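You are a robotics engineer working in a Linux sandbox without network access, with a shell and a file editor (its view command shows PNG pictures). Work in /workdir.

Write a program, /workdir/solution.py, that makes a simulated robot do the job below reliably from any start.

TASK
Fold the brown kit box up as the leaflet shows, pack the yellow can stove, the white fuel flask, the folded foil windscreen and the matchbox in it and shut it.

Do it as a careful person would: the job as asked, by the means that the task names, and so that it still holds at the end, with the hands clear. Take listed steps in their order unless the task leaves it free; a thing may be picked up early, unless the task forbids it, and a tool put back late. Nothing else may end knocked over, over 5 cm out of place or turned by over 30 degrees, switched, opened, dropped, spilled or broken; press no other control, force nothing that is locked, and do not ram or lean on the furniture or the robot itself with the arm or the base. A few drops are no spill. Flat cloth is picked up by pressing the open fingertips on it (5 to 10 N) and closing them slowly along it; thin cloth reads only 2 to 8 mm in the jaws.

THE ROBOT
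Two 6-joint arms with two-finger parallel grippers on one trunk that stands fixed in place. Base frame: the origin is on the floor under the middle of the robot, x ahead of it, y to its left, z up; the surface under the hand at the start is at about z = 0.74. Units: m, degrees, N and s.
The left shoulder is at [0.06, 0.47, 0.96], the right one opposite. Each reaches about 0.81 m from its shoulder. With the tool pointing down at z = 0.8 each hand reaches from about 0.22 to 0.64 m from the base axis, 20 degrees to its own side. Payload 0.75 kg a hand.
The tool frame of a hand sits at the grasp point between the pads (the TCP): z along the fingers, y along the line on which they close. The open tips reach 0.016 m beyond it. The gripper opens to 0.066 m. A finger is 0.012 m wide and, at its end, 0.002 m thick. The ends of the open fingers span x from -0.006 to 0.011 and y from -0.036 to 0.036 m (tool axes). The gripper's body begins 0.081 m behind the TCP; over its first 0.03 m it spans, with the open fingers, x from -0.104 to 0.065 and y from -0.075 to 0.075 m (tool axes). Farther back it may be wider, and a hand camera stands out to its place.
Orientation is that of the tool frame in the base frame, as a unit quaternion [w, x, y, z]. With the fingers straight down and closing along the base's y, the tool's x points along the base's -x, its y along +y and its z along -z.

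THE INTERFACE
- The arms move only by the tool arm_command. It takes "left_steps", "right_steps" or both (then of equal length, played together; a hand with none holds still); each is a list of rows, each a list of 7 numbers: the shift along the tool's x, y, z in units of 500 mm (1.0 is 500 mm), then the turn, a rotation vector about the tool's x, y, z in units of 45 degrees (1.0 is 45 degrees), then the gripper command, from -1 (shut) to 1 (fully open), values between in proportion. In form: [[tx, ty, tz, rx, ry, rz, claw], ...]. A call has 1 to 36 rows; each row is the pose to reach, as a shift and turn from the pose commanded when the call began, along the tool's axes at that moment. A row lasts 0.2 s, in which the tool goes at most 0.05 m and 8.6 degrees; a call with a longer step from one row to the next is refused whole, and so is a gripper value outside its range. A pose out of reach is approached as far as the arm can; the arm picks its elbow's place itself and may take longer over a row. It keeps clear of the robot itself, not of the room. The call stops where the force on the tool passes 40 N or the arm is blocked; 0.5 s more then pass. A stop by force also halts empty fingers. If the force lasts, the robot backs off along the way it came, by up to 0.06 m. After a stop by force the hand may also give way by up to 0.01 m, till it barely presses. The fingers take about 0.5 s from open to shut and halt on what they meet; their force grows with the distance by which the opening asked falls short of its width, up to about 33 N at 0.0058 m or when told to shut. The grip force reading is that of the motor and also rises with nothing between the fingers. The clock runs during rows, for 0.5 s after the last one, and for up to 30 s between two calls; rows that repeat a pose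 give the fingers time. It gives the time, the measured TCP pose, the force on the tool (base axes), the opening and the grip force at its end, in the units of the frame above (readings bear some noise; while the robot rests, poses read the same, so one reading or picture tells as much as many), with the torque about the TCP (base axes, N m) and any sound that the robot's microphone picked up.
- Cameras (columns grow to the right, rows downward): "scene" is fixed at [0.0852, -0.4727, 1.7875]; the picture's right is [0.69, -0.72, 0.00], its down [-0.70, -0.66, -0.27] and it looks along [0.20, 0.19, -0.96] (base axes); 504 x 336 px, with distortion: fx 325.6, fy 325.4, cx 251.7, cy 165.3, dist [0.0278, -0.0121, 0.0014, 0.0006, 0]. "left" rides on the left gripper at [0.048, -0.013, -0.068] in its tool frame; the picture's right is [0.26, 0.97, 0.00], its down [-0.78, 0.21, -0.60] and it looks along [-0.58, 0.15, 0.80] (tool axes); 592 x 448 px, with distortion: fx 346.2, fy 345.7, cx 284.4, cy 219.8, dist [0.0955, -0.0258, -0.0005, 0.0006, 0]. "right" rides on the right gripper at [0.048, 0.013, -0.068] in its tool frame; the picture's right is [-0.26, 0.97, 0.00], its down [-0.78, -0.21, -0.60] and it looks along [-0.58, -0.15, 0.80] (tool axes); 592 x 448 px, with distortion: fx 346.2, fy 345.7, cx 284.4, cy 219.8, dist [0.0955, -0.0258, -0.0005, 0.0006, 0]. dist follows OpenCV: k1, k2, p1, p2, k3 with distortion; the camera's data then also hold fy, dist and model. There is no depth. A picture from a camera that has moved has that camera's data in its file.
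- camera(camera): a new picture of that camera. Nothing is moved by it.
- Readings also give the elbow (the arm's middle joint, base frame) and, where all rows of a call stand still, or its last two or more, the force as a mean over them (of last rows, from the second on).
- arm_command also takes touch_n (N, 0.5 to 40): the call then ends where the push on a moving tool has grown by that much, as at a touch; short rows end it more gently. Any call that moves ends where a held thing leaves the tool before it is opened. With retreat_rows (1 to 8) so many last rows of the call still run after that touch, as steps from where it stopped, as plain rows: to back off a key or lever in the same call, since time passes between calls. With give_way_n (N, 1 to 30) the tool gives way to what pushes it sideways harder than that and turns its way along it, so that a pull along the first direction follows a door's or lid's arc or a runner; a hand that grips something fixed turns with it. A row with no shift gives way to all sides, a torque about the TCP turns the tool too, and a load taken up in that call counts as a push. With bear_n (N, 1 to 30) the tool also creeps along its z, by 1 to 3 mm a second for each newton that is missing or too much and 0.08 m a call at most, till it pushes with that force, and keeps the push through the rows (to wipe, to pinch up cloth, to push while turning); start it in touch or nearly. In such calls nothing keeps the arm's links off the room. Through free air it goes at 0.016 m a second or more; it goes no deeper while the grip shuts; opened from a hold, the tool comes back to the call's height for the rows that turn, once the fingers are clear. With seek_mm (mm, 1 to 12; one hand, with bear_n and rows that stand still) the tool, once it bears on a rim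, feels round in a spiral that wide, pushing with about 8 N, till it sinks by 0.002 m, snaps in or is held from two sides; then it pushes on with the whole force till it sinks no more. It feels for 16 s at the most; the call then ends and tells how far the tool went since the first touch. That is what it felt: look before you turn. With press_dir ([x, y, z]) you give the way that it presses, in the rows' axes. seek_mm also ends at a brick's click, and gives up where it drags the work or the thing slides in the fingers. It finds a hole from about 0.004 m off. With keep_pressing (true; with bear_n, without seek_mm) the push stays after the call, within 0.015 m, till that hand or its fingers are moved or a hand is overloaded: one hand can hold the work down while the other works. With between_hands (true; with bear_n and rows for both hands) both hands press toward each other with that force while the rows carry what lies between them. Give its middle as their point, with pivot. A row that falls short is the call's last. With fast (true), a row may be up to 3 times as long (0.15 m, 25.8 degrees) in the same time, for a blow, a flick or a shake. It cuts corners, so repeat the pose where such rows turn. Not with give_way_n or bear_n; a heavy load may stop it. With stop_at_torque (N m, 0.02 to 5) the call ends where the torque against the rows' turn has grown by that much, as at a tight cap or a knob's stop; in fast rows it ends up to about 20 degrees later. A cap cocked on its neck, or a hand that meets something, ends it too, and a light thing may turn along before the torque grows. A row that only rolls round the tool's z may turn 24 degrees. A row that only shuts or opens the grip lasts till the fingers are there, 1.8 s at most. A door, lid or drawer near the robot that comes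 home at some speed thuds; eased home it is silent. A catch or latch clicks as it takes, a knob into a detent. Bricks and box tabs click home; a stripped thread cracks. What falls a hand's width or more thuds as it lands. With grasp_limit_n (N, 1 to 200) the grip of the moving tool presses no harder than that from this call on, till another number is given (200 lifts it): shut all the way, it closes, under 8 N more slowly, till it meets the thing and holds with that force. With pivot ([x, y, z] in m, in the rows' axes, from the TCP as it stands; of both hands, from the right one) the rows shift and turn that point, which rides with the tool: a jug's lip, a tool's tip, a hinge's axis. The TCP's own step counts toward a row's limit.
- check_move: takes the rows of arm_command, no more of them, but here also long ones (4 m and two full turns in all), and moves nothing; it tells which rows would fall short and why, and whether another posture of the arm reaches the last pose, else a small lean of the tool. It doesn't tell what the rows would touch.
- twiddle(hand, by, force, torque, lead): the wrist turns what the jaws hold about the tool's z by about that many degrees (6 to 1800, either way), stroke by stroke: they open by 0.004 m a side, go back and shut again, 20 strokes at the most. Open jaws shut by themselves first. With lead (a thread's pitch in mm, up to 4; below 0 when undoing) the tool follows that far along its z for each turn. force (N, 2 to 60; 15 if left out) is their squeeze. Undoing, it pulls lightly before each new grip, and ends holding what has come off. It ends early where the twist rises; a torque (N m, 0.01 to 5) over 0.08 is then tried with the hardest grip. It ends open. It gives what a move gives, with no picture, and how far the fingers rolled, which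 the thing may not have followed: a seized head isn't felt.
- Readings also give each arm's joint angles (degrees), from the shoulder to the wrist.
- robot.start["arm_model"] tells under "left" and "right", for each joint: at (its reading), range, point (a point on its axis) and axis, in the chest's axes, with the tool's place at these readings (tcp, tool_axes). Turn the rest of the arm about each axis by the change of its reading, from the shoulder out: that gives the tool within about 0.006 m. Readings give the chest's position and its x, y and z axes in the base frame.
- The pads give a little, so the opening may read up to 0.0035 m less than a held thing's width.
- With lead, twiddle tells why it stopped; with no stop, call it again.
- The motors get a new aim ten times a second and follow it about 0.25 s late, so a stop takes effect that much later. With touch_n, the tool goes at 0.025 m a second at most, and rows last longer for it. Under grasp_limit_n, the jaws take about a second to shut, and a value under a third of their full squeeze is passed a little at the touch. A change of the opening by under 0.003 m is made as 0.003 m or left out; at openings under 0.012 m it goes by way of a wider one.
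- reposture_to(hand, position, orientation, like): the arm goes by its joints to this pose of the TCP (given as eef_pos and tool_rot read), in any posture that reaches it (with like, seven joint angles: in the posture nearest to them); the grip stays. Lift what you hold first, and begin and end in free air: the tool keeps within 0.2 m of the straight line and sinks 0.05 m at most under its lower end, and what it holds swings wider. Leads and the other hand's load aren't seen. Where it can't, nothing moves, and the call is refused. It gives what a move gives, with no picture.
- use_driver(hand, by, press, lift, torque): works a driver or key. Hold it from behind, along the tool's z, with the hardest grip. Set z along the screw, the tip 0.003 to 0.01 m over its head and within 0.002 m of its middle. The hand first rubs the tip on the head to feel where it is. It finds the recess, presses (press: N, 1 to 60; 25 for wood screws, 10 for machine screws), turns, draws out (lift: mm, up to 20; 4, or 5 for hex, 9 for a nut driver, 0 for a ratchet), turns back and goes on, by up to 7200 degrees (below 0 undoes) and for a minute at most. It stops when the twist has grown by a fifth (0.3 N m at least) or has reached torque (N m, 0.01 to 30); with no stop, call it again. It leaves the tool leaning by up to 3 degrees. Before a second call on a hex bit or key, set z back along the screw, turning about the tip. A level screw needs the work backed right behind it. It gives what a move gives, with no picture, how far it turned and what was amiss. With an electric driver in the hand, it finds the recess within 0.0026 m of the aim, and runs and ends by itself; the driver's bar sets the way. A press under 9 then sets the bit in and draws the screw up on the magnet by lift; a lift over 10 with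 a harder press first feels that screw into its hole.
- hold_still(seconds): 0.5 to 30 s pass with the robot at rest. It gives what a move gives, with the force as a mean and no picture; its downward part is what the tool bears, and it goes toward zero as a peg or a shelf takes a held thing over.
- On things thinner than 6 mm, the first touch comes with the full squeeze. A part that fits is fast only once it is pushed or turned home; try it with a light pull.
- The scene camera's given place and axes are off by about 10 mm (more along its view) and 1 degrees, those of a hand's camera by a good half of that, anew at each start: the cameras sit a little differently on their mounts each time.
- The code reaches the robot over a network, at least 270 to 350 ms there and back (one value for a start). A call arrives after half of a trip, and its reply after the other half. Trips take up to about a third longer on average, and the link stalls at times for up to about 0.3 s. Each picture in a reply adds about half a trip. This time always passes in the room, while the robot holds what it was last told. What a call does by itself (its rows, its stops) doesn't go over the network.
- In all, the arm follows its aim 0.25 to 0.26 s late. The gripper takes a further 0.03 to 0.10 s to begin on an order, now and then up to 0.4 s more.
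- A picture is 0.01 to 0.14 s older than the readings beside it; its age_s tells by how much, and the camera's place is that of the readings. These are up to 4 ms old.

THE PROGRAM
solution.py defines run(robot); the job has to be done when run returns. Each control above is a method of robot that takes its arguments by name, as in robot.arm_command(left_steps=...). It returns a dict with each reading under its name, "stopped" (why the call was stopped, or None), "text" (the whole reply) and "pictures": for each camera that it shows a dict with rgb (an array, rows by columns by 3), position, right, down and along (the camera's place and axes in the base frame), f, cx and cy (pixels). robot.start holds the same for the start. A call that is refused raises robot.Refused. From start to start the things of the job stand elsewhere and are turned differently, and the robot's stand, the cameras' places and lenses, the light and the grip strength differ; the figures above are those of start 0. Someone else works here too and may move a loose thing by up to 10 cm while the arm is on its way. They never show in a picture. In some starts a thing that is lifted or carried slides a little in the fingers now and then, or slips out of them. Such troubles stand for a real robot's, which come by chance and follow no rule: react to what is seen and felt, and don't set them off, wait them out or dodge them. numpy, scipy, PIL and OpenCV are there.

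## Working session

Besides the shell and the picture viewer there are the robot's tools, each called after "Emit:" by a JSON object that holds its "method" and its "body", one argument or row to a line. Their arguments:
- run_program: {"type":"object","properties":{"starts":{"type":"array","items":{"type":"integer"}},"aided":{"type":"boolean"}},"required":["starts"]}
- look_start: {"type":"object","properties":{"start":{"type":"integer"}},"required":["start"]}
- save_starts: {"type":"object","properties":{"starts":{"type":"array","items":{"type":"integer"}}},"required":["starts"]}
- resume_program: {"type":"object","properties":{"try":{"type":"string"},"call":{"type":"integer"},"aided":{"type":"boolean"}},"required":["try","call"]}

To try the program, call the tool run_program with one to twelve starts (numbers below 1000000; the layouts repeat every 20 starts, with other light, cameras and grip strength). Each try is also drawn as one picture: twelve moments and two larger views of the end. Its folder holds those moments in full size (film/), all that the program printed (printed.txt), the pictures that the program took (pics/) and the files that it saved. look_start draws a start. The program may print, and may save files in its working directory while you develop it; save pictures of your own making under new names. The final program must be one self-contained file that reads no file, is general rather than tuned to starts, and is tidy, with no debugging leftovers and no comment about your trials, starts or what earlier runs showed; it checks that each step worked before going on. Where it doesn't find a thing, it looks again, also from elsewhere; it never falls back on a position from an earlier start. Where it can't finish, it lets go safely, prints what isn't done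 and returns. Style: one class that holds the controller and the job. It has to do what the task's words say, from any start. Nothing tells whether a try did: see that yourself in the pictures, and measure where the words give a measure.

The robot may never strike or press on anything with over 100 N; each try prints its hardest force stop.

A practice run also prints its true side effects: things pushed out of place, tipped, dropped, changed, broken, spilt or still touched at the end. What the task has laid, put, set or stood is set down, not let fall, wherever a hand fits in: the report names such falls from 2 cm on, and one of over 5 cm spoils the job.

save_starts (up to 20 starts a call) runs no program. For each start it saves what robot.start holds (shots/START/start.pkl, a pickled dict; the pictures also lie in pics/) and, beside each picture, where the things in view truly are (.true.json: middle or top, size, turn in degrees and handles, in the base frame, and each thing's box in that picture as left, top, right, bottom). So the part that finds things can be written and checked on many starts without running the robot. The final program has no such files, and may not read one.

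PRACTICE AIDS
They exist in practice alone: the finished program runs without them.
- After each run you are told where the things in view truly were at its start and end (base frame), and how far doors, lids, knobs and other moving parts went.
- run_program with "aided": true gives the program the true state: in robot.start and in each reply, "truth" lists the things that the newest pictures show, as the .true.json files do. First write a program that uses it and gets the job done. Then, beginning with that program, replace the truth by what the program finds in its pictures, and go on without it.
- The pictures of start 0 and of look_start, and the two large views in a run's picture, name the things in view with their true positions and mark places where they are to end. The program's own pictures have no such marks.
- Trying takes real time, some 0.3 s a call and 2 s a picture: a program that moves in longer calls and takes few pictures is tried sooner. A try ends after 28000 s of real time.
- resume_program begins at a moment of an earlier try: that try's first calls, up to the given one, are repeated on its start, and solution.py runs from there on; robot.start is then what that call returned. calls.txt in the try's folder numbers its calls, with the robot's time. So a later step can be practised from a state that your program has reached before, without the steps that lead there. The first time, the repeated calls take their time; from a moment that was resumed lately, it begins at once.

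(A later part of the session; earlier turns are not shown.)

View /workdir/v/a.png

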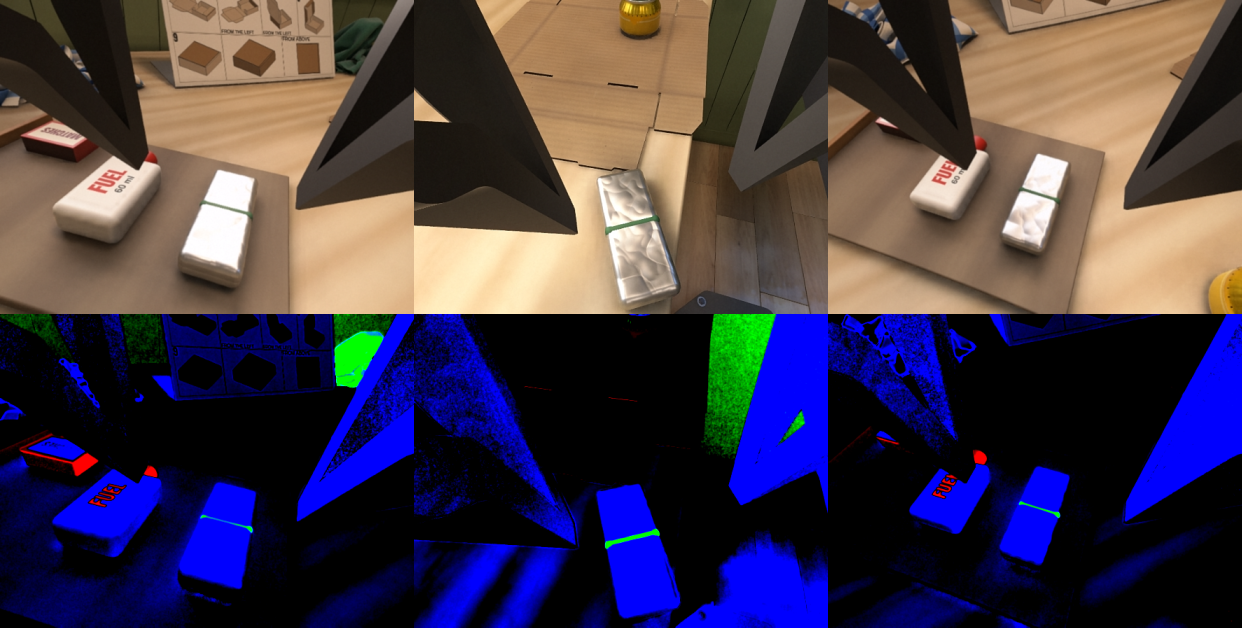

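```bash
cd /workdir && wc -l src/*.py && cat src/p0_head.py src/p0b_sight.py
```

```text
   79 src/d_log.py
  117 src/p0_head.py
  185 src/p0b_sight.py
  199 src/p1_motion.py
  309 src/p2_vision.py
  104 src/p3_goods.py
  237 src/p4_fold.py
  122 src/p5_front.py
  154 src/p6_pack.py
  128 src/p7_lid.py
 1634 total
"""Fold a roll-end mailer box, pack four goods in it and shut it."""
import itertools
import re

import cv2
import numpy as np
from scipy.ndimage import gaussian_filter1d
from scipy.spatial.transform import Rotation

# ---- arms: waist, shoulder, elbow, forearm roll, wrist pitch, tool roll (degrees)
HANDS = ('left', 'right')
OTHER = {'left': 'right', 'right': 'left'}
SHOULDER = {'left': np.array([.06, .47, .96]), 'right': np.array([.06, -.47, .96])}
MIRROR = {'left': np.array([-1, 1, 1, -1, 1, -1]), 'right': np.ones(6)}
UPPER, FORE, HAND = np.hypot(.06, .3), .3, .1998
BEND = np.degrees(np.arctan2(.06, .3))
Q_LOW = np.array([-170, -95, 24, -168, -100, -168])
Q_HIGH = np.array([170, 67, 172, 168, 122, 168])
FRICTION = np.array([.2, .52, .5, .14, .15, .3])     # how far each joint trails its command
STIFFNESS = np.array([1.4, 4.5, 4., .4, .8, .3])     # N m per degree
OPEN, TIP = .066, .0165
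TABLE, CARD = .74, .003
BOARD = (.17, .28, .009)
# where the box lies (x, y, yaw) for work on its walls, on its lid, and with both hands
WALL_PLACE, LID_PLACE, MEETING_PLACE = (.43, -.385, -4), (.4, -.385, 3), (.372, -.277, 0)
MAX_TILT, PIN, GRIP, DRAG = 42, 23, 10, .00025
CARRY = TABLE + .105
FORK = .055                                          # where along the front wall the right hand works
PARK = {'left': np.array([.33, .30, .96]), 'right': np.array([.36, -.47, .96])}
# length, width and height of each good, and the force to grip it with
GOODS = {'stove': ((.058, .058, .045), 10), 'flask': ((.086, .046, .024), 8),
         'matchbox': ((.053, .036, .017), 4), 'windscreen': ((.095, .04, .018), 4)}
BERTHS = {'stove': (-.048, -.04), 'flask': (.033, -.042), 'windscreen': (.03, .036), 'matchbox': (-.053, .036)}
# two rounds of views over the table: the point looked at, the bearing and the lean
SURVEYS = [[(.4, .2, -90, -20), (.4, .1, -120, -20), (.35, .05, -30, -10), (.35, .25, 0, -20)],
           [(.5, .2, -30, 0), (.48, .05, -50, 0), (.35, .15, -60, 0), (.35, -.05, -75, 0)]]
BODY = np.array([[.06, 0, -.055], *itertools.product((-.104, -.05, 0, .065), (-.075, -.025, .025, .075), [-.081])])
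DOWN = np.diag([-1., 1., -1.])
X, Y, Z = np.eye(3)


def rot(axis, degrees):
    c, s = np.cos(np.radians(degrees)), np.sin(np.radians(degrees))
    x, y, z = axis
    k = np.array([[0, -z, y], [z, 0, -x], [-y, x, 0]])
    return np.eye(3) + s * k + (1 - c) * k @ k


def from_rotvec(v):
    return Rotation.from_rotvec(v).as_matrix()


def to_rotvec(m):
    return Rotation.from_matrix(m).as_rotvec()


def unit(v):
    return np.asarray(v, float) / np.linalg.norm(v)


def tool_frame(along, closing):
    """Tool axes from the direction of the fingers and the line on which they close."""
    z = unit(along)
    y = unit(closing - z * np.dot(closing, z))
    return np.array([np.cross(y, z), y, z]).T


def links(hand, q):
    """Tool pose, and a point and the axis of each joint."""
    a = rot(Z, q[0])
    elbow = SHOULDER[hand] + a @ rot(Y, q[1]) @ [.06, 0, .3]
    b = a @ rot(Y, q[1] + q[2] - 90)
    wrist = elbow + b[:, 0] * FORE
    c = b @ rot(X, q[3]) @ rot(Y, q[4])
    axes = c @ rot(X, q[5]) @ rot(Y, 90)
    return (wrist + axes[:, 2] * HAND, axes,
            np.array([SHOULDER[hand], SHOULDER[hand], elbow, wrist, wrist, wrist]),
            np.array([a[:, 2], a[:, 1], a[:, 1], b[:, 0], c[:, 1], c[:, 0]]))


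def forward(hand, q):
    return links(hand, q)[:2]


def inverse(hand, p, axes, near=None):
    """Joint angles for a tool pose; a pose beyond reach shows as a straight elbow."""
    w = p - axes[:, 2] * HAND - SHOULDER[hand]
    d = np.clip(np.linalg.norm(w), .02, UPPER + FORE - 1e-5)
    waist = np.degrees(np.arctan2(w[1], w[0]))
    inner = np.degrees(np.arccos((UPPER ** 2 + FORE ** 2 - d * d) / (2 * UPPER * FORE)))
    lift = np.degrees(np.arccos((UPPER ** 2 + d * d - FORE ** 2) / (2 * UPPER * d)))
    shoulder = 90 - np.degrees(np.arctan2(w[2], np.hypot(w[0], w[1]))) - lift - BEND
    elbow = 180 - inner + BEND
    m = (rot(Z, waist) @ rot(Y, shoulder + elbow - 90)).T @ axes @ rot(Y, -90)
    wrist = np.degrees([np.arctan2(m[1, 0], -m[2, 0]), np.arccos(np.clip(m[0, 0], -1, 1)),
                        np.arctan2(m[0, 1], m[0, 2])])
    if near is not None:
        both = np.array([wrist, wrist * [1, -1, 1] + [180, 0, 180]])
        both = (both - near[3:] + 180) % 360 - 180 + near[3:]
        wrist = both[np.abs(both - near[3:]).sum(1).argmin()]
    return np.array([waist, shoulder, elbow, *wrist])


def joint_margin(q):
    return np.minimum(q - Q_LOW, Q_HIGH - q).min(-1)


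def gravity_sag(hand, q):
    """How far the joints hang below their command."""
    _, axes, points, joint_axes = links(hand, q)
    masses = [((points[1] + points[2]) / 2, .8, 1), ((points[2] + points[3]) / 2, .9, 2),
              (points[3] + axes[:, 2] * .09, .9, 5)]
    torque = np.array([sum(joint_axes[j] @ np.cross(c - points[j], -9.8 * m * Z)
                           for c, m, last in masses if j <= last) for j in range(6)])
    return torque * [0, .08, .15, .7, .25, 0]




# ---- the box: x across it, y toward its front wall
def mirrored(outline, signs=(-1, 1)):
    return [(x * signs[0], y * signs[1]) for x, y in outline[::-1]]


def whole(half):
    return half + mirrored(half)


SIDE = [(.0965, -.0935), (.149, -.0935), (.149, .0935), (.0965, .0935)]
EAR = [(.147, .0935), (.147, .131), (.136, .1512), (.1, .1512), (.1, .0935)]
WING = [(.092, -.327), (.1345, -.3095), (.1345, -.204), (.128, -.188), (.118, -.173), (.106, -.1615), (.092, -.155)]
SLOT = [(.035, .0876), (.035, .0924), (.0716, .0924), (.0716, .0876)]
# each panel's parent, and its outline on the flat blank, anticlockwise from one end of its crease to the other
PANELS = {
    'floor': (None, whole([(.0965, -.0965), (.0965, .0965)])),
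    'far side': ('floor', SIDE),
    'near side': ('floor', mirrored(SIDE)),
    'far front ear': ('far side', EAR),
    'far back ear': ('far side', mirrored(EAR, (1, -1))),
    'near front ear': ('near side', mirrored(EAR)),
    'near back ear': ('near side', mirrored(mirrored(EAR, (1, -1)))),
    'front wall': ('floor', whole([(.097, .0965), (.097, .1495)])),
    'wall top': ('front wall', whole([(.097, .1495), (.0925, .156)])),
    'inner wall': ('wall top', whole([(.0925, .156), (.0895, .206), (.069, .206), (.067, .2088), (.039, .2088),
                                      (.037, .206)])),
    'back wall': ('floor', whole([(-.097, -.0965), (-.097, -.1495)])),
    'lid': ('back wall', whole([(-.092, -.1495), (-.092, -.332)])),
    'far wing': ('lid', WING),
    'near wing': ('lid', mirrored(WING)),
    'flap': ('lid', whole([(-.086, -.332), (-.0755, -.3775)]))}
NAMES = list(PANELS)
OUTLINES = [np.pad(outline, ((0, 0), (0, 1))) for _, outline in PANELS.values()]
# the outline of an open finger as the hand's camera sees it, in tool axes
FINGER = np.array([[-.0133, .0333, -.0348], [-.0015, .0327, .0151], [.008, .0337, .0167], [.0177, .0521, -.0293]])

# ---- what is estimated from pictures: for each hand its joint offsets and how its camera sits,
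# the play in the pose of one picture, the box's place (x, y, yaw) and the angle of each panel to its parent
ARM = {'left': slice(0, 12), 'right': slice(12, 24)}
PLAY, PLACE, FOLDS = slice(24, 30), slice(30, 33), slice(33, 48)
ARM_SPREAD = np.array([1.5, 1, 1, 2.5, 2, 2, .005, .005, .005, .6, .6, .6])
PLAY_SPREAD = np.array([.0006, .0006, .0006, .1, .1, .1])


def family(name):
    """The numbers of a panel and of all that hang on it."""
    return [NAMES.index(name)] + [i for child in NAMES if PANELS[child][0] == name for i in family(child)]


def half_planes(outline):
    """Eight rows (a, b, c) such that ax + by + c tells how far outside the outline's hull a point is."""
    hull = cv2.convexHull(np.float32(outline[:, :2]))[:, 0].astype(float)
    normals = np.array([unit([y, -x]) for x, y in np.roll(hull, -1, 0) - hull])
    return np.resize(np.c_[normals, -(normals * hull).sum(1)], (8, 3))


HULLS = np.array([half_planes(outline) for outline in OUTLINES])


def blank_marks(spacing=.005):
    """Points along the blank's cut edges and creases: panel, place, direction, and whether on a crease."""
    marks = []
    slots = [(0, np.pad(slot, ((0, 0), (0, 1)))) for slot in (SLOT, mirrored(SLOT))]
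    for panel, outline in list(enumerate(OUTLINES))[1:] + slots:
        for i, (a, b) in enumerate(zip(np.roll(outline, 1, 0), outline)):
            crease, along = panel > 0 and i == 0, unit(b - a)
            n = int(np.linalg.norm(b - a) / spacing / (1 + crease) - .2)
            for p in a + (b - a) * (np.arange(n)[:, None] + .5) / max(n, 1):
                beyond = p + np.cross(along, Z) * .0005 + Z
                if crease and NAMES[panel] not in ('wall top', 'inner wall') or panel == 0 \
                        or (HULLS @ beyond).max(1).min() > 0 or NAMES[panel] == 'inner wall' and not crease:
                    marks.append((panel, p, along, crease))
    return [np.array(column) for column in zip(*marks)]


MARK_PANEL, MARK_PLACE, MARK_ALONG, MARK_CREASE = blank_marks()


def panel_frames(state):
    """For each panel the turn and the shift that bring it from the flat blank to where it is."""
    x, y, yaw = state[PLACE]
    turns, shifts = [rot(Z, yaw)], [np.array([x, y, TABLE + CARD / 2])]
    for name, outline, angle in zip(NAMES[1:], OUTLINES[1:], state[FOLDS][1:]):
        parent = NAMES.index(PANELS[name][0])
        turns.append(turns[parent] @ rot(unit(outline[0] - outline[-1]), angle))
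        shifts.append(shifts[parent] + (turns[parent] - turns[-1]) @ outline[0])
    return np.array(turns), np.array(shifts)


def hidden(points, owners, frames, eye):
    """Which points have a panel other than their own between them and the eye."""
    turns, shifts = frames
    start = (points - shifts[:, None]) @ turns
    ray = unit_rows(eye - points) @ turns
    distance = -start[..., 2] / np.where(np.abs(ray[..., 2]) < 1e-6, 1e-6, ray[..., 2])
    hit = start + ray * distance[..., None] + Z
    return (((hit @ HULLS.transpose(0, 2, 1)).max(2) < .001) & (distance > .003)
            & (np.arange(len(turns))[:, None] != owners)).any(0)


def unit_rows(rows):
    return rows / np.maximum(np.linalg.norm(rows, axis=-1, keepdims=True), 1e-9)


def project(picture, camera, points):
    """Pixels of points; those out of the lens's field land far outside the picture."""
    eye, axes = camera
    x, y, z = np.moveaxis((points - eye) @ axes, -1, 0)
    x, y = x / np.maximum(z, 1e-4), y / np.maximum(z, 1e-4)
    k1, k2, p1, p2, _ = picture['dist']
    r2 = np.minimum(x * x + y * y, 2)
    radial = 1 + k1 * r2 + k2 * r2 * r2
    u = picture['f'] * (x * radial + 2 * p1 * x * y + p2 * (r2 + 2 * x * x)) + picture['cx']
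    v = picture['fy'] * (y * radial + p1 * (r2 + 2 * y * y) + 2 * p2 * x * y) + picture['cy']
    return np.stack([u, v], -1).clip(-1e4, 1e4)


def sample(image, pixels):
    flat = np.float32(pixels).reshape(len(pixels), -1, 2)
    return cv2.remap(image, flat, None, cv2.INTER_LINEAR).reshape(pixels.shape[:-1] + image.shape[2:])


def tones(rgb):
    """Brightness, redness and yellowness, as logarithms, so that shade leaves the last two alone."""
    r, g, b = np.moveaxis(np.log(cv2.GaussianBlur(np.float32(rgb), (0, 0), .6) + 6), -1, 0)
    return np.dstack([.3 * r + .5 * g + .2 * b, r - g, g - b])


def edge_peaks(picture, pixels, normals, kinds, widths, reach):
    """Along each normal, the places that look like the expected edge: a step (kind 0), the dark band of
    a cut (1) or a crease (2). Returns their offsets and weights, and where the picture is not covered."""
    offsets = np.arange(-reach - 8, reach + 9)
    line = pixels[:, None] + offsets[:, None] * normals[:, None]
    strip = line[:, :, None] + np.arange(-3, 4, 1.5)[:, None] * (normals[:, ::-1] * [1, -1])[:, None, None]
    profile = sample(picture['tones'], strip).mean(2)
    slope = gaussian_filter1d(profile, 1.1, axis=1, order=1) - .8 * gaussian_filter1d(profile, 3.5, axis=1, order=1)
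    step = np.linalg.norm(slope * [1, 2.5, 1], axis=2)
    light = gaussian_filter1d(profile[..., 0], .9, axis=1)
    aside = np.round(widths / 2 + 2).clip(2, 7).astype(int)[:, None]
    flanks = [np.take_along_axis(light, (np.arange(len(offsets)) + s * aside).clip(0, len(offsets) - 1), 1) for s in (-1, 1)]
    valley = np.minimum(*flanks) - light
    strength = np.choose(kinds[:, None], [step / .012, np.maximum(valley / .05, step / .06), valley / .025])[:, 7:-7]
    free = sample(picture['free'], line[:, 8:-8]) > .99
    before, here, after = strength[:, :-2], strength[:, 1:-1].clip(0), strength[:, 2:]
    peak = (here > before) & (here >= after) & free
    where = offsets[8:-8] + np.where(peak, .5 * (after - before) / np.maximum(2 * here - before - after, 1e-6), 0)
    return where, peak * here ** 3 / (1 + here ** 3), free


def edge_odds(where, weight, free, shift, blur):
    """For each peak, how much it speaks for an edge at that shift, against the clutter along its normal."""
    clutter = (weight.sum(1, keepdims=True) + .8) / (free.sum(1, keepdims=True) + 40)
    return .7 * weight * np.exp(-.5 * ((where - shift[:, None]) / blur) ** 2) / (2.5 * blur * clutter)


# ---- the goods and their board: the coloured parts of each (colour, outline, lowest and highest point), the top last
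def oblong(x0, x1, half_width):
    return np.array([[x, y, 0] for x in (x0, x1) for y in (-half_width, half_width)])


def disc(radius):
    return np.array([rot(Z, angle) @ X * radius for angle in range(0, 360, 18)])


LOOKS = {'stove': [('yellow', disc(.028), .003, .036), ('pale', disc(.024), .045, .045)],
         'flask': [('red', oblong(.025, .043, .009), .006, .019), ('pale', oblong(-.042, .025, .021), .005, .023)],
         'windscreen': [('pale', oblong(-.046, .046, .018), .006, .018), ('green', oblong(-.002, .002, .018), .018, .018)],
         'matchbox': [('red', oblong(-.0265, .0265, .018), .015, .017), ('cream', oblong(-.022, .022, .0145), .017, .017)],
         'board': [('dull', oblong(-BOARD[0] / 2, BOARD[0] / 2, BOARD[1] / 2), BOARD[2], BOARD[2])]}


def colour_map(colour, light, red, yellow):
    """How much each pixel is of that colour, from how much lighter it is than the table and how much
    redder and yellower than the card."""
    def ramp(values, none, full):
        return np.clip((values - none) / (full - none), 0, 1)

    return {'pale': lambda: ramp(red + yellow, -.26, -.38) * ramp(yellow, -.6, -.45) * ramp(red, -.45, -.35),
            'red': lambda: ramp(red, .15, .5),
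            'cream': lambda: ramp(red, .3, .05),
            'yellow': lambda: ramp(yellow, .4, .9),
            'green': lambda: ramp(red - yellow, -.05, -.3) * ramp(red, -.2, -.3),
            'dull': lambda: np.maximum(ramp(yellow + .2 * light, -.1, -.18), ramp(red + yellow, .3, .6))}[colour]()
```

```bash
cd /workdir && cat src/p1_motion.py src/p2_vision.py
```

```text
class Trouble(Exception):
    """A step did not work."""


class KitBoxPacker:
    def __init__(self, robot):
        self.robot = robot
        self.reply = robot.start
        self.random = np.random.default_rng(0)
        self.state, self.spread = np.zeros(FOLDS.stop), np.zeros((FOLDS.stop, FOLDS.stop))
        self.state[PLACE] = WALL_PLACE
        self.mount, self.card_tone, self.fingers_seen = {}, {}, set()
        self.board, self.goods = (np.array([.44, .1, TABLE]), 0), {}
        self.command, self.target, self.lag, self.trim, self.push, self.opening = {}, {}, {}, {}, {}, {}
        self.clicks, self.folded = 0, set()
        self.adrift = set(HANDS)                         # hands whose commanded pose is known only roughly
        for hand in HANDS:
            self.resync(hand)
            self.opening[hand] = OPEN
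            (p, axes), picture = self.read_pose(hand), robot.start['pictures'][hand]
            turn = Rotation.from_matrix(np.array([picture['right'], picture['down'], picture['along']]).T).as_matrix()
            self.mount[hand] = (picture['position'] - p) @ axes, axes.T @ turn
            self.doubt(ARM[hand], ARM_SPREAD)

    @property
    def offset(self):
        """The true joint angles less their readings."""
        return {hand: self.state[ARM[hand]][:6] for hand in HANDS}

    @property
    def origin(self):
        return np.array([*self.state[PLACE][:2], TABLE])

    @property
    def axes(self):
        return rot(Z, self.state[PLACE][2])

    # ------------------------------------------------------------------ motion
    def read_pose(self, hand):
        w, x, y, z = self.reply[hand + '_tool_rot']
        return np.array(self.reply[hand + '_eef_pos']), Rotation.from_quat([x, y, z, w]).as_matrix()

    def read_joints(self, hand):
        coarse = np.delete(self.reply[hand + '_joint angles'], 2) * MIRROR[hand]
        return inverse(hand, self.read_pose(hand)[0], forward(hand, coarse)[1], coarse)

    def pose(self, hand):
        """Where the tool truly is."""
        return forward(hand, self.read_joints(hand) + self.offset[hand])

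    def aim(self, hand):
        """Where the tool was last sent."""
        return forward(hand, self.target[hand] + self.offset[hand])

    def resync(self, hand):
        self.command[hand] = self.read_pose(hand)
        self.target[hand] = self.read_joints(hand)
        self.lag[hand], self.trim[hand], self.push[hand] = np.zeros(6), np.zeros(6), np.zeros(3)

    def recover(self, hands):
        """After a stop the robot holds the hands about where they are."""
        for hand in hands:
            self.resync(hand)
            self.adrift.add(hand)

    def reposture(self, hand, q):
        """Go to a posture by the robot's own joint move, which also fixes the commanded pose."""
        p, axes = forward(hand, q)
        x, y, z, w = Rotation.from_matrix(axes).as_quat()
        self.reply = self.robot.reposture_to(hand=hand, position=list(p), orientation=[w, x, y, z],
                                             like=list(np.insert(q * MIRROR[hand], 2, 0)))
        self.resync(hand)
        self.command[hand] = p, axes
        self.adrift.discard(hand)

    def line(self, hand, way, step, turn):
        """Rows (joints, opening, push) through the poses of way; None keeps a value."""
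        (p0, r0), q = self.aim(hand), self.target[hand] + self.offset[hand]
        opening, push0, rows = self.opening[hand], self.push[hand], []
        for point in way:
            p, r, wide, push = (*point, None, None, None)[:4]
            p, r = p0 if p is None else np.asarray(p, float), r0 if r is None else r
            opening = opening if wide is None else wide
            push = push0 if push is None else np.asarray(push, float)
            v = to_rotvec(r0.T @ r)
            n = int(max(np.linalg.norm(p - p0) / step, np.degrees(np.linalg.norm(v)) / turn,
                        np.linalg.norm(push - push0) / 4)) + 1
            for s in np.arange(1, n + 1) / n:
                q = inverse(hand, p0 + s * (p - p0), r0 @ from_rotvec(s * v), q)
                rows.append((q - self.offset[hand], opening, push0 + s * (push - push0)))
            p0, r0, push0 = p, r, push
        return rows

    def commanded(self, hand, q, push):
        """The pose to command so that the joints come to rest at q and the tips push as asked."""
        self.lag[hand] = np.clip(self.lag[hand] + 4 * (q - self.target[hand]), -FRICTION, FRICTION)
        self.target[hand], self.push[hand] = q, push
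        p, axes, points, joint_axes = links(hand, q)
        torque = (joint_axes * np.cross(p + axes[:, 2] * TIP - points, push)).sum(1)
        return forward(hand, q + self.lag[hand] + self.trim[hand] - gravity_sag(hand, q) + torque / STIFFNESS)

    def play(self, rows, carrying=False, **options):
        """Send rows (a list for each hand); returns why the robot stopped early, or None.
        Card that slips in the fingers is no reason to stop, unless something is being carried."""
        count = max(map(len, rows.values()))
        queue = {}
        for hand, own in rows.items():
            if min(joint_margin(q) for q, _, _ in own) < -4:
                raise Trouble(f'a move is beyond the reach of the {hand} arm')
            own = own + own[-1:] * (count - len(own))
            queue[hand] = [(*self.commanded(hand, q, push), wide) for q, wide, push in own]
        queue = self.subdivide(queue)
        while next(iter(queue.values())):
            steps = {}
            for hand, poses in queue.items():
                p0, r0 = self.command[hand]
                steps[hand] = [[*(r0.T @ (p - p0) / .5), *np.degrees(to_rotvec(r0.T @ r)) / 45,
                                float(np.clip(2 * wide / OPEN - 1, -1, 1))] for p, r, wide in poses[:36]]
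            n = min(next((i for i, row in enumerate(own) if np.linalg.norm(row[3:6]) > 3.6), 36)
                    for own in steps.values())
            self.note(self.robot.arm_command(**{h + '_steps': own[:n] for h, own in steps.items()}, **options))
            stopped = self.reply['stopped']
            slipped = stopped and not carrying and re.search(r'row (\d+).*left the tool', stopped)
            n = int(slipped[1]) if slipped else n
            for hand, poses in queue.items():
                *self.command[hand], self.opening[hand] = poses[:n][-1]
                del poses[:n]
            if slipped:
                left = 1 + len(next(iter(queue.values())))
                for hand in HANDS:
                    queue[hand] = ([(*self.command[hand], self.opening[hand])] * left + queue.get(hand, []))[-left:]
                    self.command[hand] = self.read_pose(hand)
                    self.adrift.add(hand)
                queue = self.subdivide(queue)
            elif stopped or any('out of reach' in key for key in self.reply):
                self.recover(HANDS if stopped else queue)
                return stopped or 'out of reach'
        return None

    def subdivide(self, queue):
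        """Split the rows that are longer than the robot takes."""
        out = {hand: [] for hand in queue}
        before = {hand: self.command[hand] for hand in queue}
        for row in zip(*queue.values()):
            steps = {hand: (p - before[hand][0], to_rotvec(before[hand][1].T @ r), wide)
                     for hand, (p, r, wide) in zip(queue, row)}
            n = 1 + int(max(max(np.linalg.norm(d) / .048, np.linalg.norm(v) / .146) for d, v, _ in steps.values()))
            for hand, (d, v, wide) in steps.items():
                p0, r0 = before[hand]
                out[hand] += [(p0 + d * s, r0 @ from_rotvec(v * s), wide) for s in np.arange(1, n + 1) / n]
                before[hand] = out[hand][-1][:2]
        return out

    def move(self, hand, *way, step=.02, turn=6, rest=0, **options):
        rows = self.line(hand, way, step, turn)
        return self.play({hand: rows + rows[-1:] * rest}, **options)

    def swing(self, hand, p, axes, opening=None):
        """Go to a pose along a straight line in joint space."""
        q0, q1 = self.target[hand], inverse(hand, np.asarray(p, float), axes) - self.offset[hand]
        p0 = forward(hand, q0)[0]
        n = 1 + int(max(np.abs(q1 - q0).max() / 7, np.linalg.norm(p - p0) / .04))
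        wide = self.opening[hand] if opening is None else opening
        stopped = self.play({hand: [(q0 + (q1 - q0) * s, wide, np.zeros(3)) for s in np.arange(1, n + 1) / n]})
        if hand in self.adrift:
            self.reposture(hand, q1)
        return stopped

    def rise(self, hand, height=CARRY):
        p = self.aim(hand)[0]
        if p[2] < height - .01:
            self.move(hand, ([*p[:2], height],), step=.025)

    def park(self, hand):
        if np.linalg.norm(self.aim(hand)[0] - PARK[hand]) > .02:
            self.rise(hand)
            self.swing(hand, PARK[hand], DOWN, OPEN)

    def settle(self, hand, tolerance=.001, tries=3):
        """In free air, work off what the tool is left off its aim by the joints' friction."""
        for _ in range(tries):
            miss = self.target[hand] - self.read_joints(hand)
            if np.linalg.norm(self.aim(hand)[0] - self.pose(hand)[0]) < tolerance:
                break
            off = np.abs(miss) > .04
            turned = off & (miss * self.lag[hand] < 0)
            self.trim[hand] += np.where(off & ~turned, miss, 0)
            self.lag[hand] = np.where(off, np.sign(miss) * FRICTION, self.lag[hand])
            self.move(hand, (None,), rest=1)

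    def wait(self, seconds):
        self.note(self.robot.hold_still(seconds=seconds))
        if self.reply['stopped']:
            self.recover(HANDS)
        return self.reply['stopped']

    def note(self, reply):
        self.reply = reply
        self.clicks += str(reply.get('heard')).count('click')

    # ------------------------------------------------------------------ seeing the box
    def camera(self, picture, state):
        """Where the camera truly is, and its axes."""
        if 'hand' not in picture:
            return picture['camera']
        arm, play = state[ARM[picture['hand']]], state[PLAY]
        p, axes = forward(picture['hand'], picture['joints'] + arm[:6])
        place, turn = self.mount[picture['hand']]
        return p + axes @ (place + arm[6:9]) + play[:3], from_rotvec(np.radians(play[3:])) @ axes @ from_rotvec(np.radians(arm[9:])) @ turn

    def finger_pixels(self, picture, state, points):
        """Pixels of points that are given in tool axes."""
        arm = state[ARM[picture['hand']]]
        place, turn = self.mount[picture['hand']]
        return project(picture, (place + arm[6:9], from_rotvec(np.radians(arm[9:])) @ turn), points)

    def develop(self, picture, name):
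        """Add to a picture its tones, the joints at which it was taken and what the fingers leave free of it."""
        axes = Rotation.from_matrix(np.array([picture['right'], picture['down'], picture['along']]).T).as_matrix()
        picture = dict(picture, tones=tones(picture['rgb']), camera=(np.array(picture['position']), axes))
        if name in HANDS:
            place, turn = self.mount[name]
            axes = axes @ turn.T
            picture.update(hand=name, joints=inverse(name, picture['position'] - axes @ place, axes, self.read_joints(name)))
        self.mask_fingers(picture, name in self.fingers_seen)
        return picture

    def mask_fingers(self, picture, fingers):
        free = np.pad(np.ones(np.array(picture['rgb'].shape[:2]) - 6, np.float32), 3)
        for side in (1, -1) if fingers else ():
            a, b, c, d = self.finger_pixels(picture, self.state, FINGER * [1, side, 1])
            outline = np.int32([b + 9 * (a - b), b, c, c + 9 * (d - c)])
            cv2.fillPoly(free, [outline], 0)
            cv2.polylines(free, [outline], True, 0, 13)
        picture['free'] = free

    def box_edges(self, picture, state, skip, reach):
        """The edges that the box shows in this state: a function that gives their pixels in any state,
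        and their normals, kinds, widths and panels."""
        frames, camera = panel_frames(state), self.camera(picture, state)
        turns, angle = frames[0][MARK_PANEL], state[FOLDS][MARK_PANEL]
        points = (turns @ MARK_PLACE[..., None])[..., 0] + frames[1][MARK_PANEL]
        distance = np.linalg.norm(camera[0] - points, axis=1)
        view = ((camera[0] - points)[:, None] @ turns)[:, 0] / distance[:, None]
        out = np.cross(MARK_ALONG, Z)
        facing, above = (view * out).sum(1), view[:, 2]
        width = np.where(MARK_CREASE, 1.6 * np.abs(above), facing) / np.hypot(facing, above) * CARD * picture['f'] / distance
        kind = np.where(MARK_CREASE, 2 * (angle < 35), width > .8).astype(int)
        local = MARK_PLACE + np.outer(np.sign(above) * (kind != 1), Z * CARD / 2)
        local -= out * (MARK_CREASE * CARD / 2 * np.tan(np.radians(angle.clip(0, 120) / 2)))[:, None]
        points = (turns @ local[..., None])[..., 0] + frames[1][MARK_PANEL]
        pixels = project(picture, camera, points)
        along = project(picture, camera, points + (turns @ MARK_ALONG[..., None])[..., 0] * .001) - pixels
        size = np.array(picture['rgb'].shape[1::-1])
        use = ((np.abs(pixels - size / 2) < size / 2 + reach).all(1) & ~np.isin(MARK_PANEL, skip)
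               & (np.linalg.norm(along, axis=1) > .25) & (~MARK_CREASE | (above > .1)))
        use[use] = ~hidden(points[use], MARK_PANEL[use], frames, camera[0])
        local, panel = local[use], MARK_PANEL[use]

        def pixels_in(state):
            turns, shifts = panel_frames(state)
            return project(picture, self.camera(picture, state), (turns[panel] @ local[..., None])[..., 0] + shifts[panel])

        return pixels_in, unit_rows(along[use])[:, ::-1] * [1, -1], kind[use], width[use], panel

    def finger_edges(self, picture, state):
        """As box_edges, for the ends of the fingers."""
        a, b, c, d = FINGER
        ends = [(a, b, np.linspace(.6, .96, 16)), (b, c, np.linspace(.2, .8, 12)), (c, d, np.linspace(.04, .4, 16))]
        points, along = [np.array([v * [1, side, 1] for side in (1, -1) for v in column]) for column in
                         zip(*[(p + (q - p) * s, q - p) for p, q, shares in ends for s in shares])]
        along = self.finger_pixels(picture, state, points + along * .01) - self.finger_pixels(picture, state, points)
        outward = unit_rows(along)[:, ::-1] * [1, -1] * np.sign(points[:, 1:2])
        none = np.zeros(len(points), int)
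        return lambda s, shift=0: self.finger_pixels(picture, s, points - shift), outward, none, none, none

    def fit(self, picture, edges, state, reach):
        """Move the state so that the edges fall on those of the picture, up to reach pixels away.
        Returns the state, its covariance and, for each edge point, how well it is borne out (nan if covered)."""
        pixels_in, normals, kinds, widths, _ = edges
        prior, spread = self.state, self.spread
        if len(normals) < 10:
            return state.copy(), spread, np.full(len(normals), np.nan)
        pixels, sigma = pixels_in(state), np.sqrt(np.diag(spread))
        slopes = np.array([((pixels_in(state + nudge * 1e-3) - pixels) * normals).sum(1) * 1e3 / s if s else np.zeros(len(pixels))
                           for nudge, s in zip(np.diag(sigma), sigma)]).T
        values, vectors = np.linalg.eigh(spread / np.outer(sigma + 1e-12, sigma + 1e-12))
        root = sigma[:, None] * vectors * np.sqrt(values.clip(0))
        effect, base = slopes @ root, slopes @ (prior - state)
        where, weight, free = edge_peaks(picture, pixels, normals, kinds, widths, reach)
        rows = np.arange(len(pixels))
        gram = effect.T @ effect / len(pixels)
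        guess = np.linalg.solve(np.eye(len(gram)) + gram * 400, -effect.T @ base / len(pixels) * 400)
        if reach > 8:
            crowd = guess[None]
            for blur in np.geomspace(reach / 2.5, 1.5, 8):
                clutter = (weight.sum(1, keepdims=True) + .8) / (free.sum(1, keepdims=True) + 40)
                odds = np.where(free, np.log(.3 + .7 * gaussian_filter1d(weight, max(blur / 2.5, 1), axis=1) / clutter), 0)
                odds = np.pad(odds, ((0, 0), (1, 1)))
                scatter = np.linalg.cholesky(np.linalg.inv(np.eye(len(guess)) + 6 * gram / blur ** 2))
                crowd = np.vstack([crowd, crowd[self.random.integers(len(crowd), size=1200)]
                                   + self.random.normal(size=(1200, len(guess))) @ scatter.T * .8])
                index = (crowd @ effect.T + base + reach + 1.5).clip(0, 2 * reach + 2).astype(int)
                crowd = crowd[np.argsort((crowd ** 2).sum(1) / 2 - .2 * odds[rows, index].sum(1))[:20]]
            guess = crowd[0]
        for blur in np.geomspace(3, .8, 8):
            odds = edge_odds(where, weight, free, base + effect @ guess, blur)
            share = odds / (odds.sum(1, keepdims=True) + .3)
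            trust = .2 / blur ** 2
            information = np.eye(len(guess)) + effect.T @ (effect * share.sum(1)[:, None]) * trust
            guess = np.linalg.solve(information, effect.T @ (share * (where - base[:, None])).sum(1) * trust)
        index = (base + effect @ guess + reach + .5).clip(0, 2 * reach).astype(int)
        return (prior + root @ guess, root @ np.linalg.inv(information) @ root.T,
                np.where(free[rows, index], share.sum(1), np.nan))

    def scan(self, picture, state, name, skip):
        """The angle of a panel at which the picture fits best."""
        i, scores = FOLDS.start + NAMES.index(name), {}
        sigma = np.sqrt(self.spread[i, i])
        for angle in np.arange(max(state[i] - 3 * sigma, 0), min(state[i] + 3 * sigma, 108), 2.5):
            trial = state.copy()
            trial[i] = angle
            pixels_in, normals, kinds, widths, _ = self.box_edges(picture, trial, skip, 0)
            where, weight, free = edge_peaks(picture, pixels_in(trial), normals, kinds, widths, 4)
            odds = edge_odds(where, weight, free, np.zeros(len(where)), 1.5).sum(1)
            scores[angle] = .2 * np.log(.3 + odds)[free[:, 4]].sum() - ((angle - state[i]) / sigma) ** 2 / 2
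        return max(scores, key=scores.get)

    def doubt(self, part, sigma):
        """Make part of the state less certain by sigma."""
        index = np.arange(len(self.state))[part]
        self.spread[index, index] += np.square(sigma)

    def forget(self, part, value, sigma):
        self.state[part] = value
        self.spread[part], self.spread[:, part] = 0, 0
        self.doubt(part, sigma)

    def see_fingers(self, picture):
        """Learn from the fingertips how the camera sits."""
        pixels_in, outward = self.finger_edges(picture, self.state)[:2]
        shifts = np.mgrid[-10:11, -10:11, -10:11].reshape(3, -1).T * .0018
        pixels = pixels_in(self.state, shifts[:, None])[:, ::3]
        outside, inside = [sample(picture['tones'], pixels + outward[::3] * away) for away in (6, -6)]
        state = self.state.copy()
        state[ARM[picture['hand']]][6:9] += shifts[np.tanh((outside - inside) @ [2, 2, 2]).sum(1).argmax()]
        for reach in (8, 5):
            state, spread, support = self.fit(picture, self.finger_edges(picture, state), state, reach)
        if np.nanmean(support) > .6:
            self.state, self.spread = state, spread
            self.fingers_seen.add(picture['hand'])
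            self.mask_fingers(picture, True)

    def track(self, picture, state=None, reaches=(24, 10)):
        """Update the state by a picture; returns whether the picture bears the box out."""
        self.forget(PLAY, 0, PLAY_SPREAD)
        vague = self.vague()
        state = self.state if state is None else state
        for reach in reaches:
            edges = self.box_edges(picture, state, sum(map(family, vague), []), reach)
            state = self.fit(picture, edges, state, reach)[0]
        for i, name in enumerate(vague):
            state[FOLDS][NAMES.index(name)] = self.scan(picture, state, name, sum(map(family, vague[i + 1:]), []))
        for reach in (6, 4):
            edges = self.box_edges(picture, state, [], 0)
            state, spread, support = self.fit(picture, edges, state, reach)
        self.support = support; self.edges = edges; self.trial = state
        seen = ~np.isnan(support)
        if seen.sum() < 40 or support[seen].mean() < .75:
            return False
        self.state, self.spread = state, spread
        if picture['hand'] not in self.card_tone:
            view, known = self.top_view(picture, self.origin[:2] - .06, (30, 30), .004, TABLE + CARD)
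            if known.mean() > .3:
                self.card_tone[picture['hand']] = np.median(view[known], 0)[1:]
        for name in vague:
            own = support[seen & np.isin(edges[4], family(name)) & (edges[2] < 2)]
            if own.sum() < max(6, .5 * len(own)):
                self.unsettle(name)
        return True

    def vague(self):
        return [name for name, variance in zip(NAMES, np.diag(self.spread)[FOLDS]) if variance > 100]

    def unsettle(self, *names, sigma=30):
        """These panels may stand at any angle now."""
        self.expect({name: self.angle(name) for name in names}, sigma)

    def expect(self, angles, sigma):
        """These panels should stand at about these angles now."""
        for name, angle in angles.items():
            self.forget(FOLDS.start + NAMES.index(name), angle, sigma)

    def angle(self, name):
        return self.state[FOLDS][NAMES.index(name)]

    def top_view(self, picture, corner, shape, cell, height):
        """The picture's tones on a level plane (rows along x), and where they are known."""
        grid = np.dstack([*np.mgrid[:shape[0], :shape[1]] * cell, np.zeros(shape)]) + [*corner, height]
        pixels = project(picture, self.camera(picture, self.state), grid)
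        return sample(picture['tones'], pixels), sample(picture['free'], pixels) > .99

    def find_box(self, picture, cell=.004):
        """Search the table for the box's shape in the card's redness; returns the state that has it there."""
        corner = np.array([.05, -.9])
        view, known = self.top_view(picture, corner, (170, 270), cell, TABLE + CARD)
        red = view[..., 1] - np.median(view[40:130, ..., 1][known[40:130]])
        known = np.float32(cv2.erode(np.uint8(known & (np.abs(red) < .13)), np.ones((3, 3))))
        red = (red - cv2.GaussianBlur(red * known, (0, 0), 12) / (cv2.GaussianBlur(known, (0, 0), 12) + 1e-6)) * known
        eye, state, best = self.camera(picture, self.state)[0], self.state.copy(), []
        for yaw in range(-60, 61, 2):
            state[PLACE.start + 2], shape = yaw, np.zeros((221, 221), np.float32)
            for outline, turn, shift in zip(OUTLINES, *panel_frames(state)):
                rays = outline @ turn.T + shift - eye
                shadow = (eye + rays * (TABLE + CARD - eye[2]) / rays[:, 2:])[:, :2] - state[PLACE][:2]
                cv2.fillPoly(shape, [np.int32((shadow[:, ::-1] / cell + 110) * 16)], 1, shift=4)
            kernel = cv2.GaussianBlur(shape, (0, 0), 1.5) - cv2.GaussianBlur(shape, (0, 0), 8)
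            score = cv2.filter2D(red.clip(-.04, .04), -1, kernel, borderType=cv2.BORDER_CONSTANT)[40:140, 70:220]
            best.append((score.max(), *(np.unravel_index(score.argmax(), score.shape) + np.array([40, 70])) * cell + corner, yaw))
        state[PLACE] = max(best)[1:]
        return state

    def view_pose(self, hand, point, distance, bearing=0, lean=0):
        """The tool pose from which the camera sees the point just short of the fingertips."""
        axes, place = rot(Z, bearing) @ rot(Y, -lean) @ DOWN, self.mount[hand][0]
        return point - axes @ (place + unit([-.4, -9 * place[1], .91]) * distance), axes

    def can_view(self, hand, *view):
        p, axes = self.view_pose(hand, *view)
        q = inverse(hand, p, axes)
        return joint_margin(q) > 6 and q[4] > 15 and p[0] > .24 and p[1] > -.79

    def near_view(self, hand, point, aside, nearest):
        """A view of the point, turned so far aside from the arm's direction, as nearly from that distance as can be."""
        x, y, _ = point - SHOULDER[hand]
        options = [(point, distance, np.degrees(np.arctan2(y, x)) + aside, lean)
                   for distance in np.arange(nearest, .6, .04) for lean in (0, 10, 20, 30, -20)]
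        return next((view for view in options if self.can_view(hand, *view)), None)

    def snap(self, name):
        if name in HANDS and self.reply[name + '_width'] < OPEN - .002:
            self.move(name, (None, None, OPEN), rest=3)
        return self.develop(self.robot.camera(camera=name)['pictures'][name], name)

    def look(self, hand, *view):
        self.rise(hand)
        self.swing(hand, *self.view_pose(hand, *view), OPEN)
        return self.snap(hand)

    def follow(self, picture, search=False):
        """Track the box in a picture, or else search the picture for it, as it may have been moved."""
        if not search and self.track(picture):
            return True
        before = self.state.copy(), self.spread.copy()
        self.doubt(PLACE, [.05, .05, 20])
        if self.track(picture, self.find_box(picture), (40, 24, 10)):
            return True
        self.state, self.spread = before
        return False

    def locate(self, focus=(0, 0), distance=.3, bearing=0):
        """Look at the box till its place and all its angles are known."""
        self.doubt(PLACE, [.008, .008, 2.5])
        sigma = np.where(self.state[FOLDS] > 8, 3, .5) * (np.arange(len(NAMES)) > 0)
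        self.doubt(FOLDS, sigma * (np.diag(self.spread)[FOLDS] < sigma ** 2))
        found = False
        for share, farther, turn in ((1, 0, bearing), (.6, .04, bearing / 2 + 30), (.5, .04, -60), (.4, .1, 70), (.4, .1, 0)):
            view = self.at(*np.multiply(focus, share), 0), distance + farther, turn
            if self.can_view('right', *view):
                found = self.follow(self.look('right', *view)) or found
                if found and not self.vague():
                    return
        if not found:
            self.state[PLACE] = self.find_box(self.snap('scene'))[PLACE]
            if not self.follow(self.look('right', np.maximum(self.at(0, -.05, 0), [.4, -1, 0]), .42), search=True):
                raise Trouble('the box is not to be seen')
        self.unsettle(*self.vague(), sigma=8)

    def calibrate(self):
        """Find the flat blank, and learn from views of it how far the joints and the cameras are off."""
        self.park('left')
        self.park('right')
        self.forget(PLACE, self.find_box(self.snap('scene'))[PLACE], [.025, .025, 2.5])
        for point in [self.at(.03, -.06, 0)] + [(.42, y, TABLE) for y in (-.38, -.23, -.53)]:
            picture = self.look('right', np.maximum(point, [.4, -1, 0]), .45)
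            self.see_fingers(picture)
            if self.follow(picture, search=True):
                break
        else:
            raise Trouble('the box is not to be seen')
        for spot, *view in (((0, 0), .3, 0, 0), ((0, .08), .24, 70, 0), ((0, .05), .28, 100, 20), ((0, 0), .26, 135, -15),
                            ((0, .1), .2, -40, -10), ((0, -.1), .28, -100, 20), ((0, -.27), .24, -70, 0), ((0, -.25), .28, 0, -20)):
            if self.can_view('right', self.at(*spot, 0), *view):
                self.follow(self.look('right', self.at(*spot, 0), *view))
        self.park('right')
        self.calibrate_left(((0, .4), (-35, .3), (35, .3), (0, .2)))
        self.park('left')

    def calibrate_left(self, views):
        """Look at the front of the box with the left hand."""
        for view in filter(None, [self.near_view('left', self.at(0, .1, 0), *view) for view in views]):
            picture = self.look('left', *view)
            if 'left' not in self.fingers_seen:
                self.see_fingers(picture)
            if not self.track(picture):
                self.track(picture, self.find_box(picture), (40, 24, 10))
        if 'left' not in self.card_tone:
            raise Trouble('the left hand does not see the box')
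```

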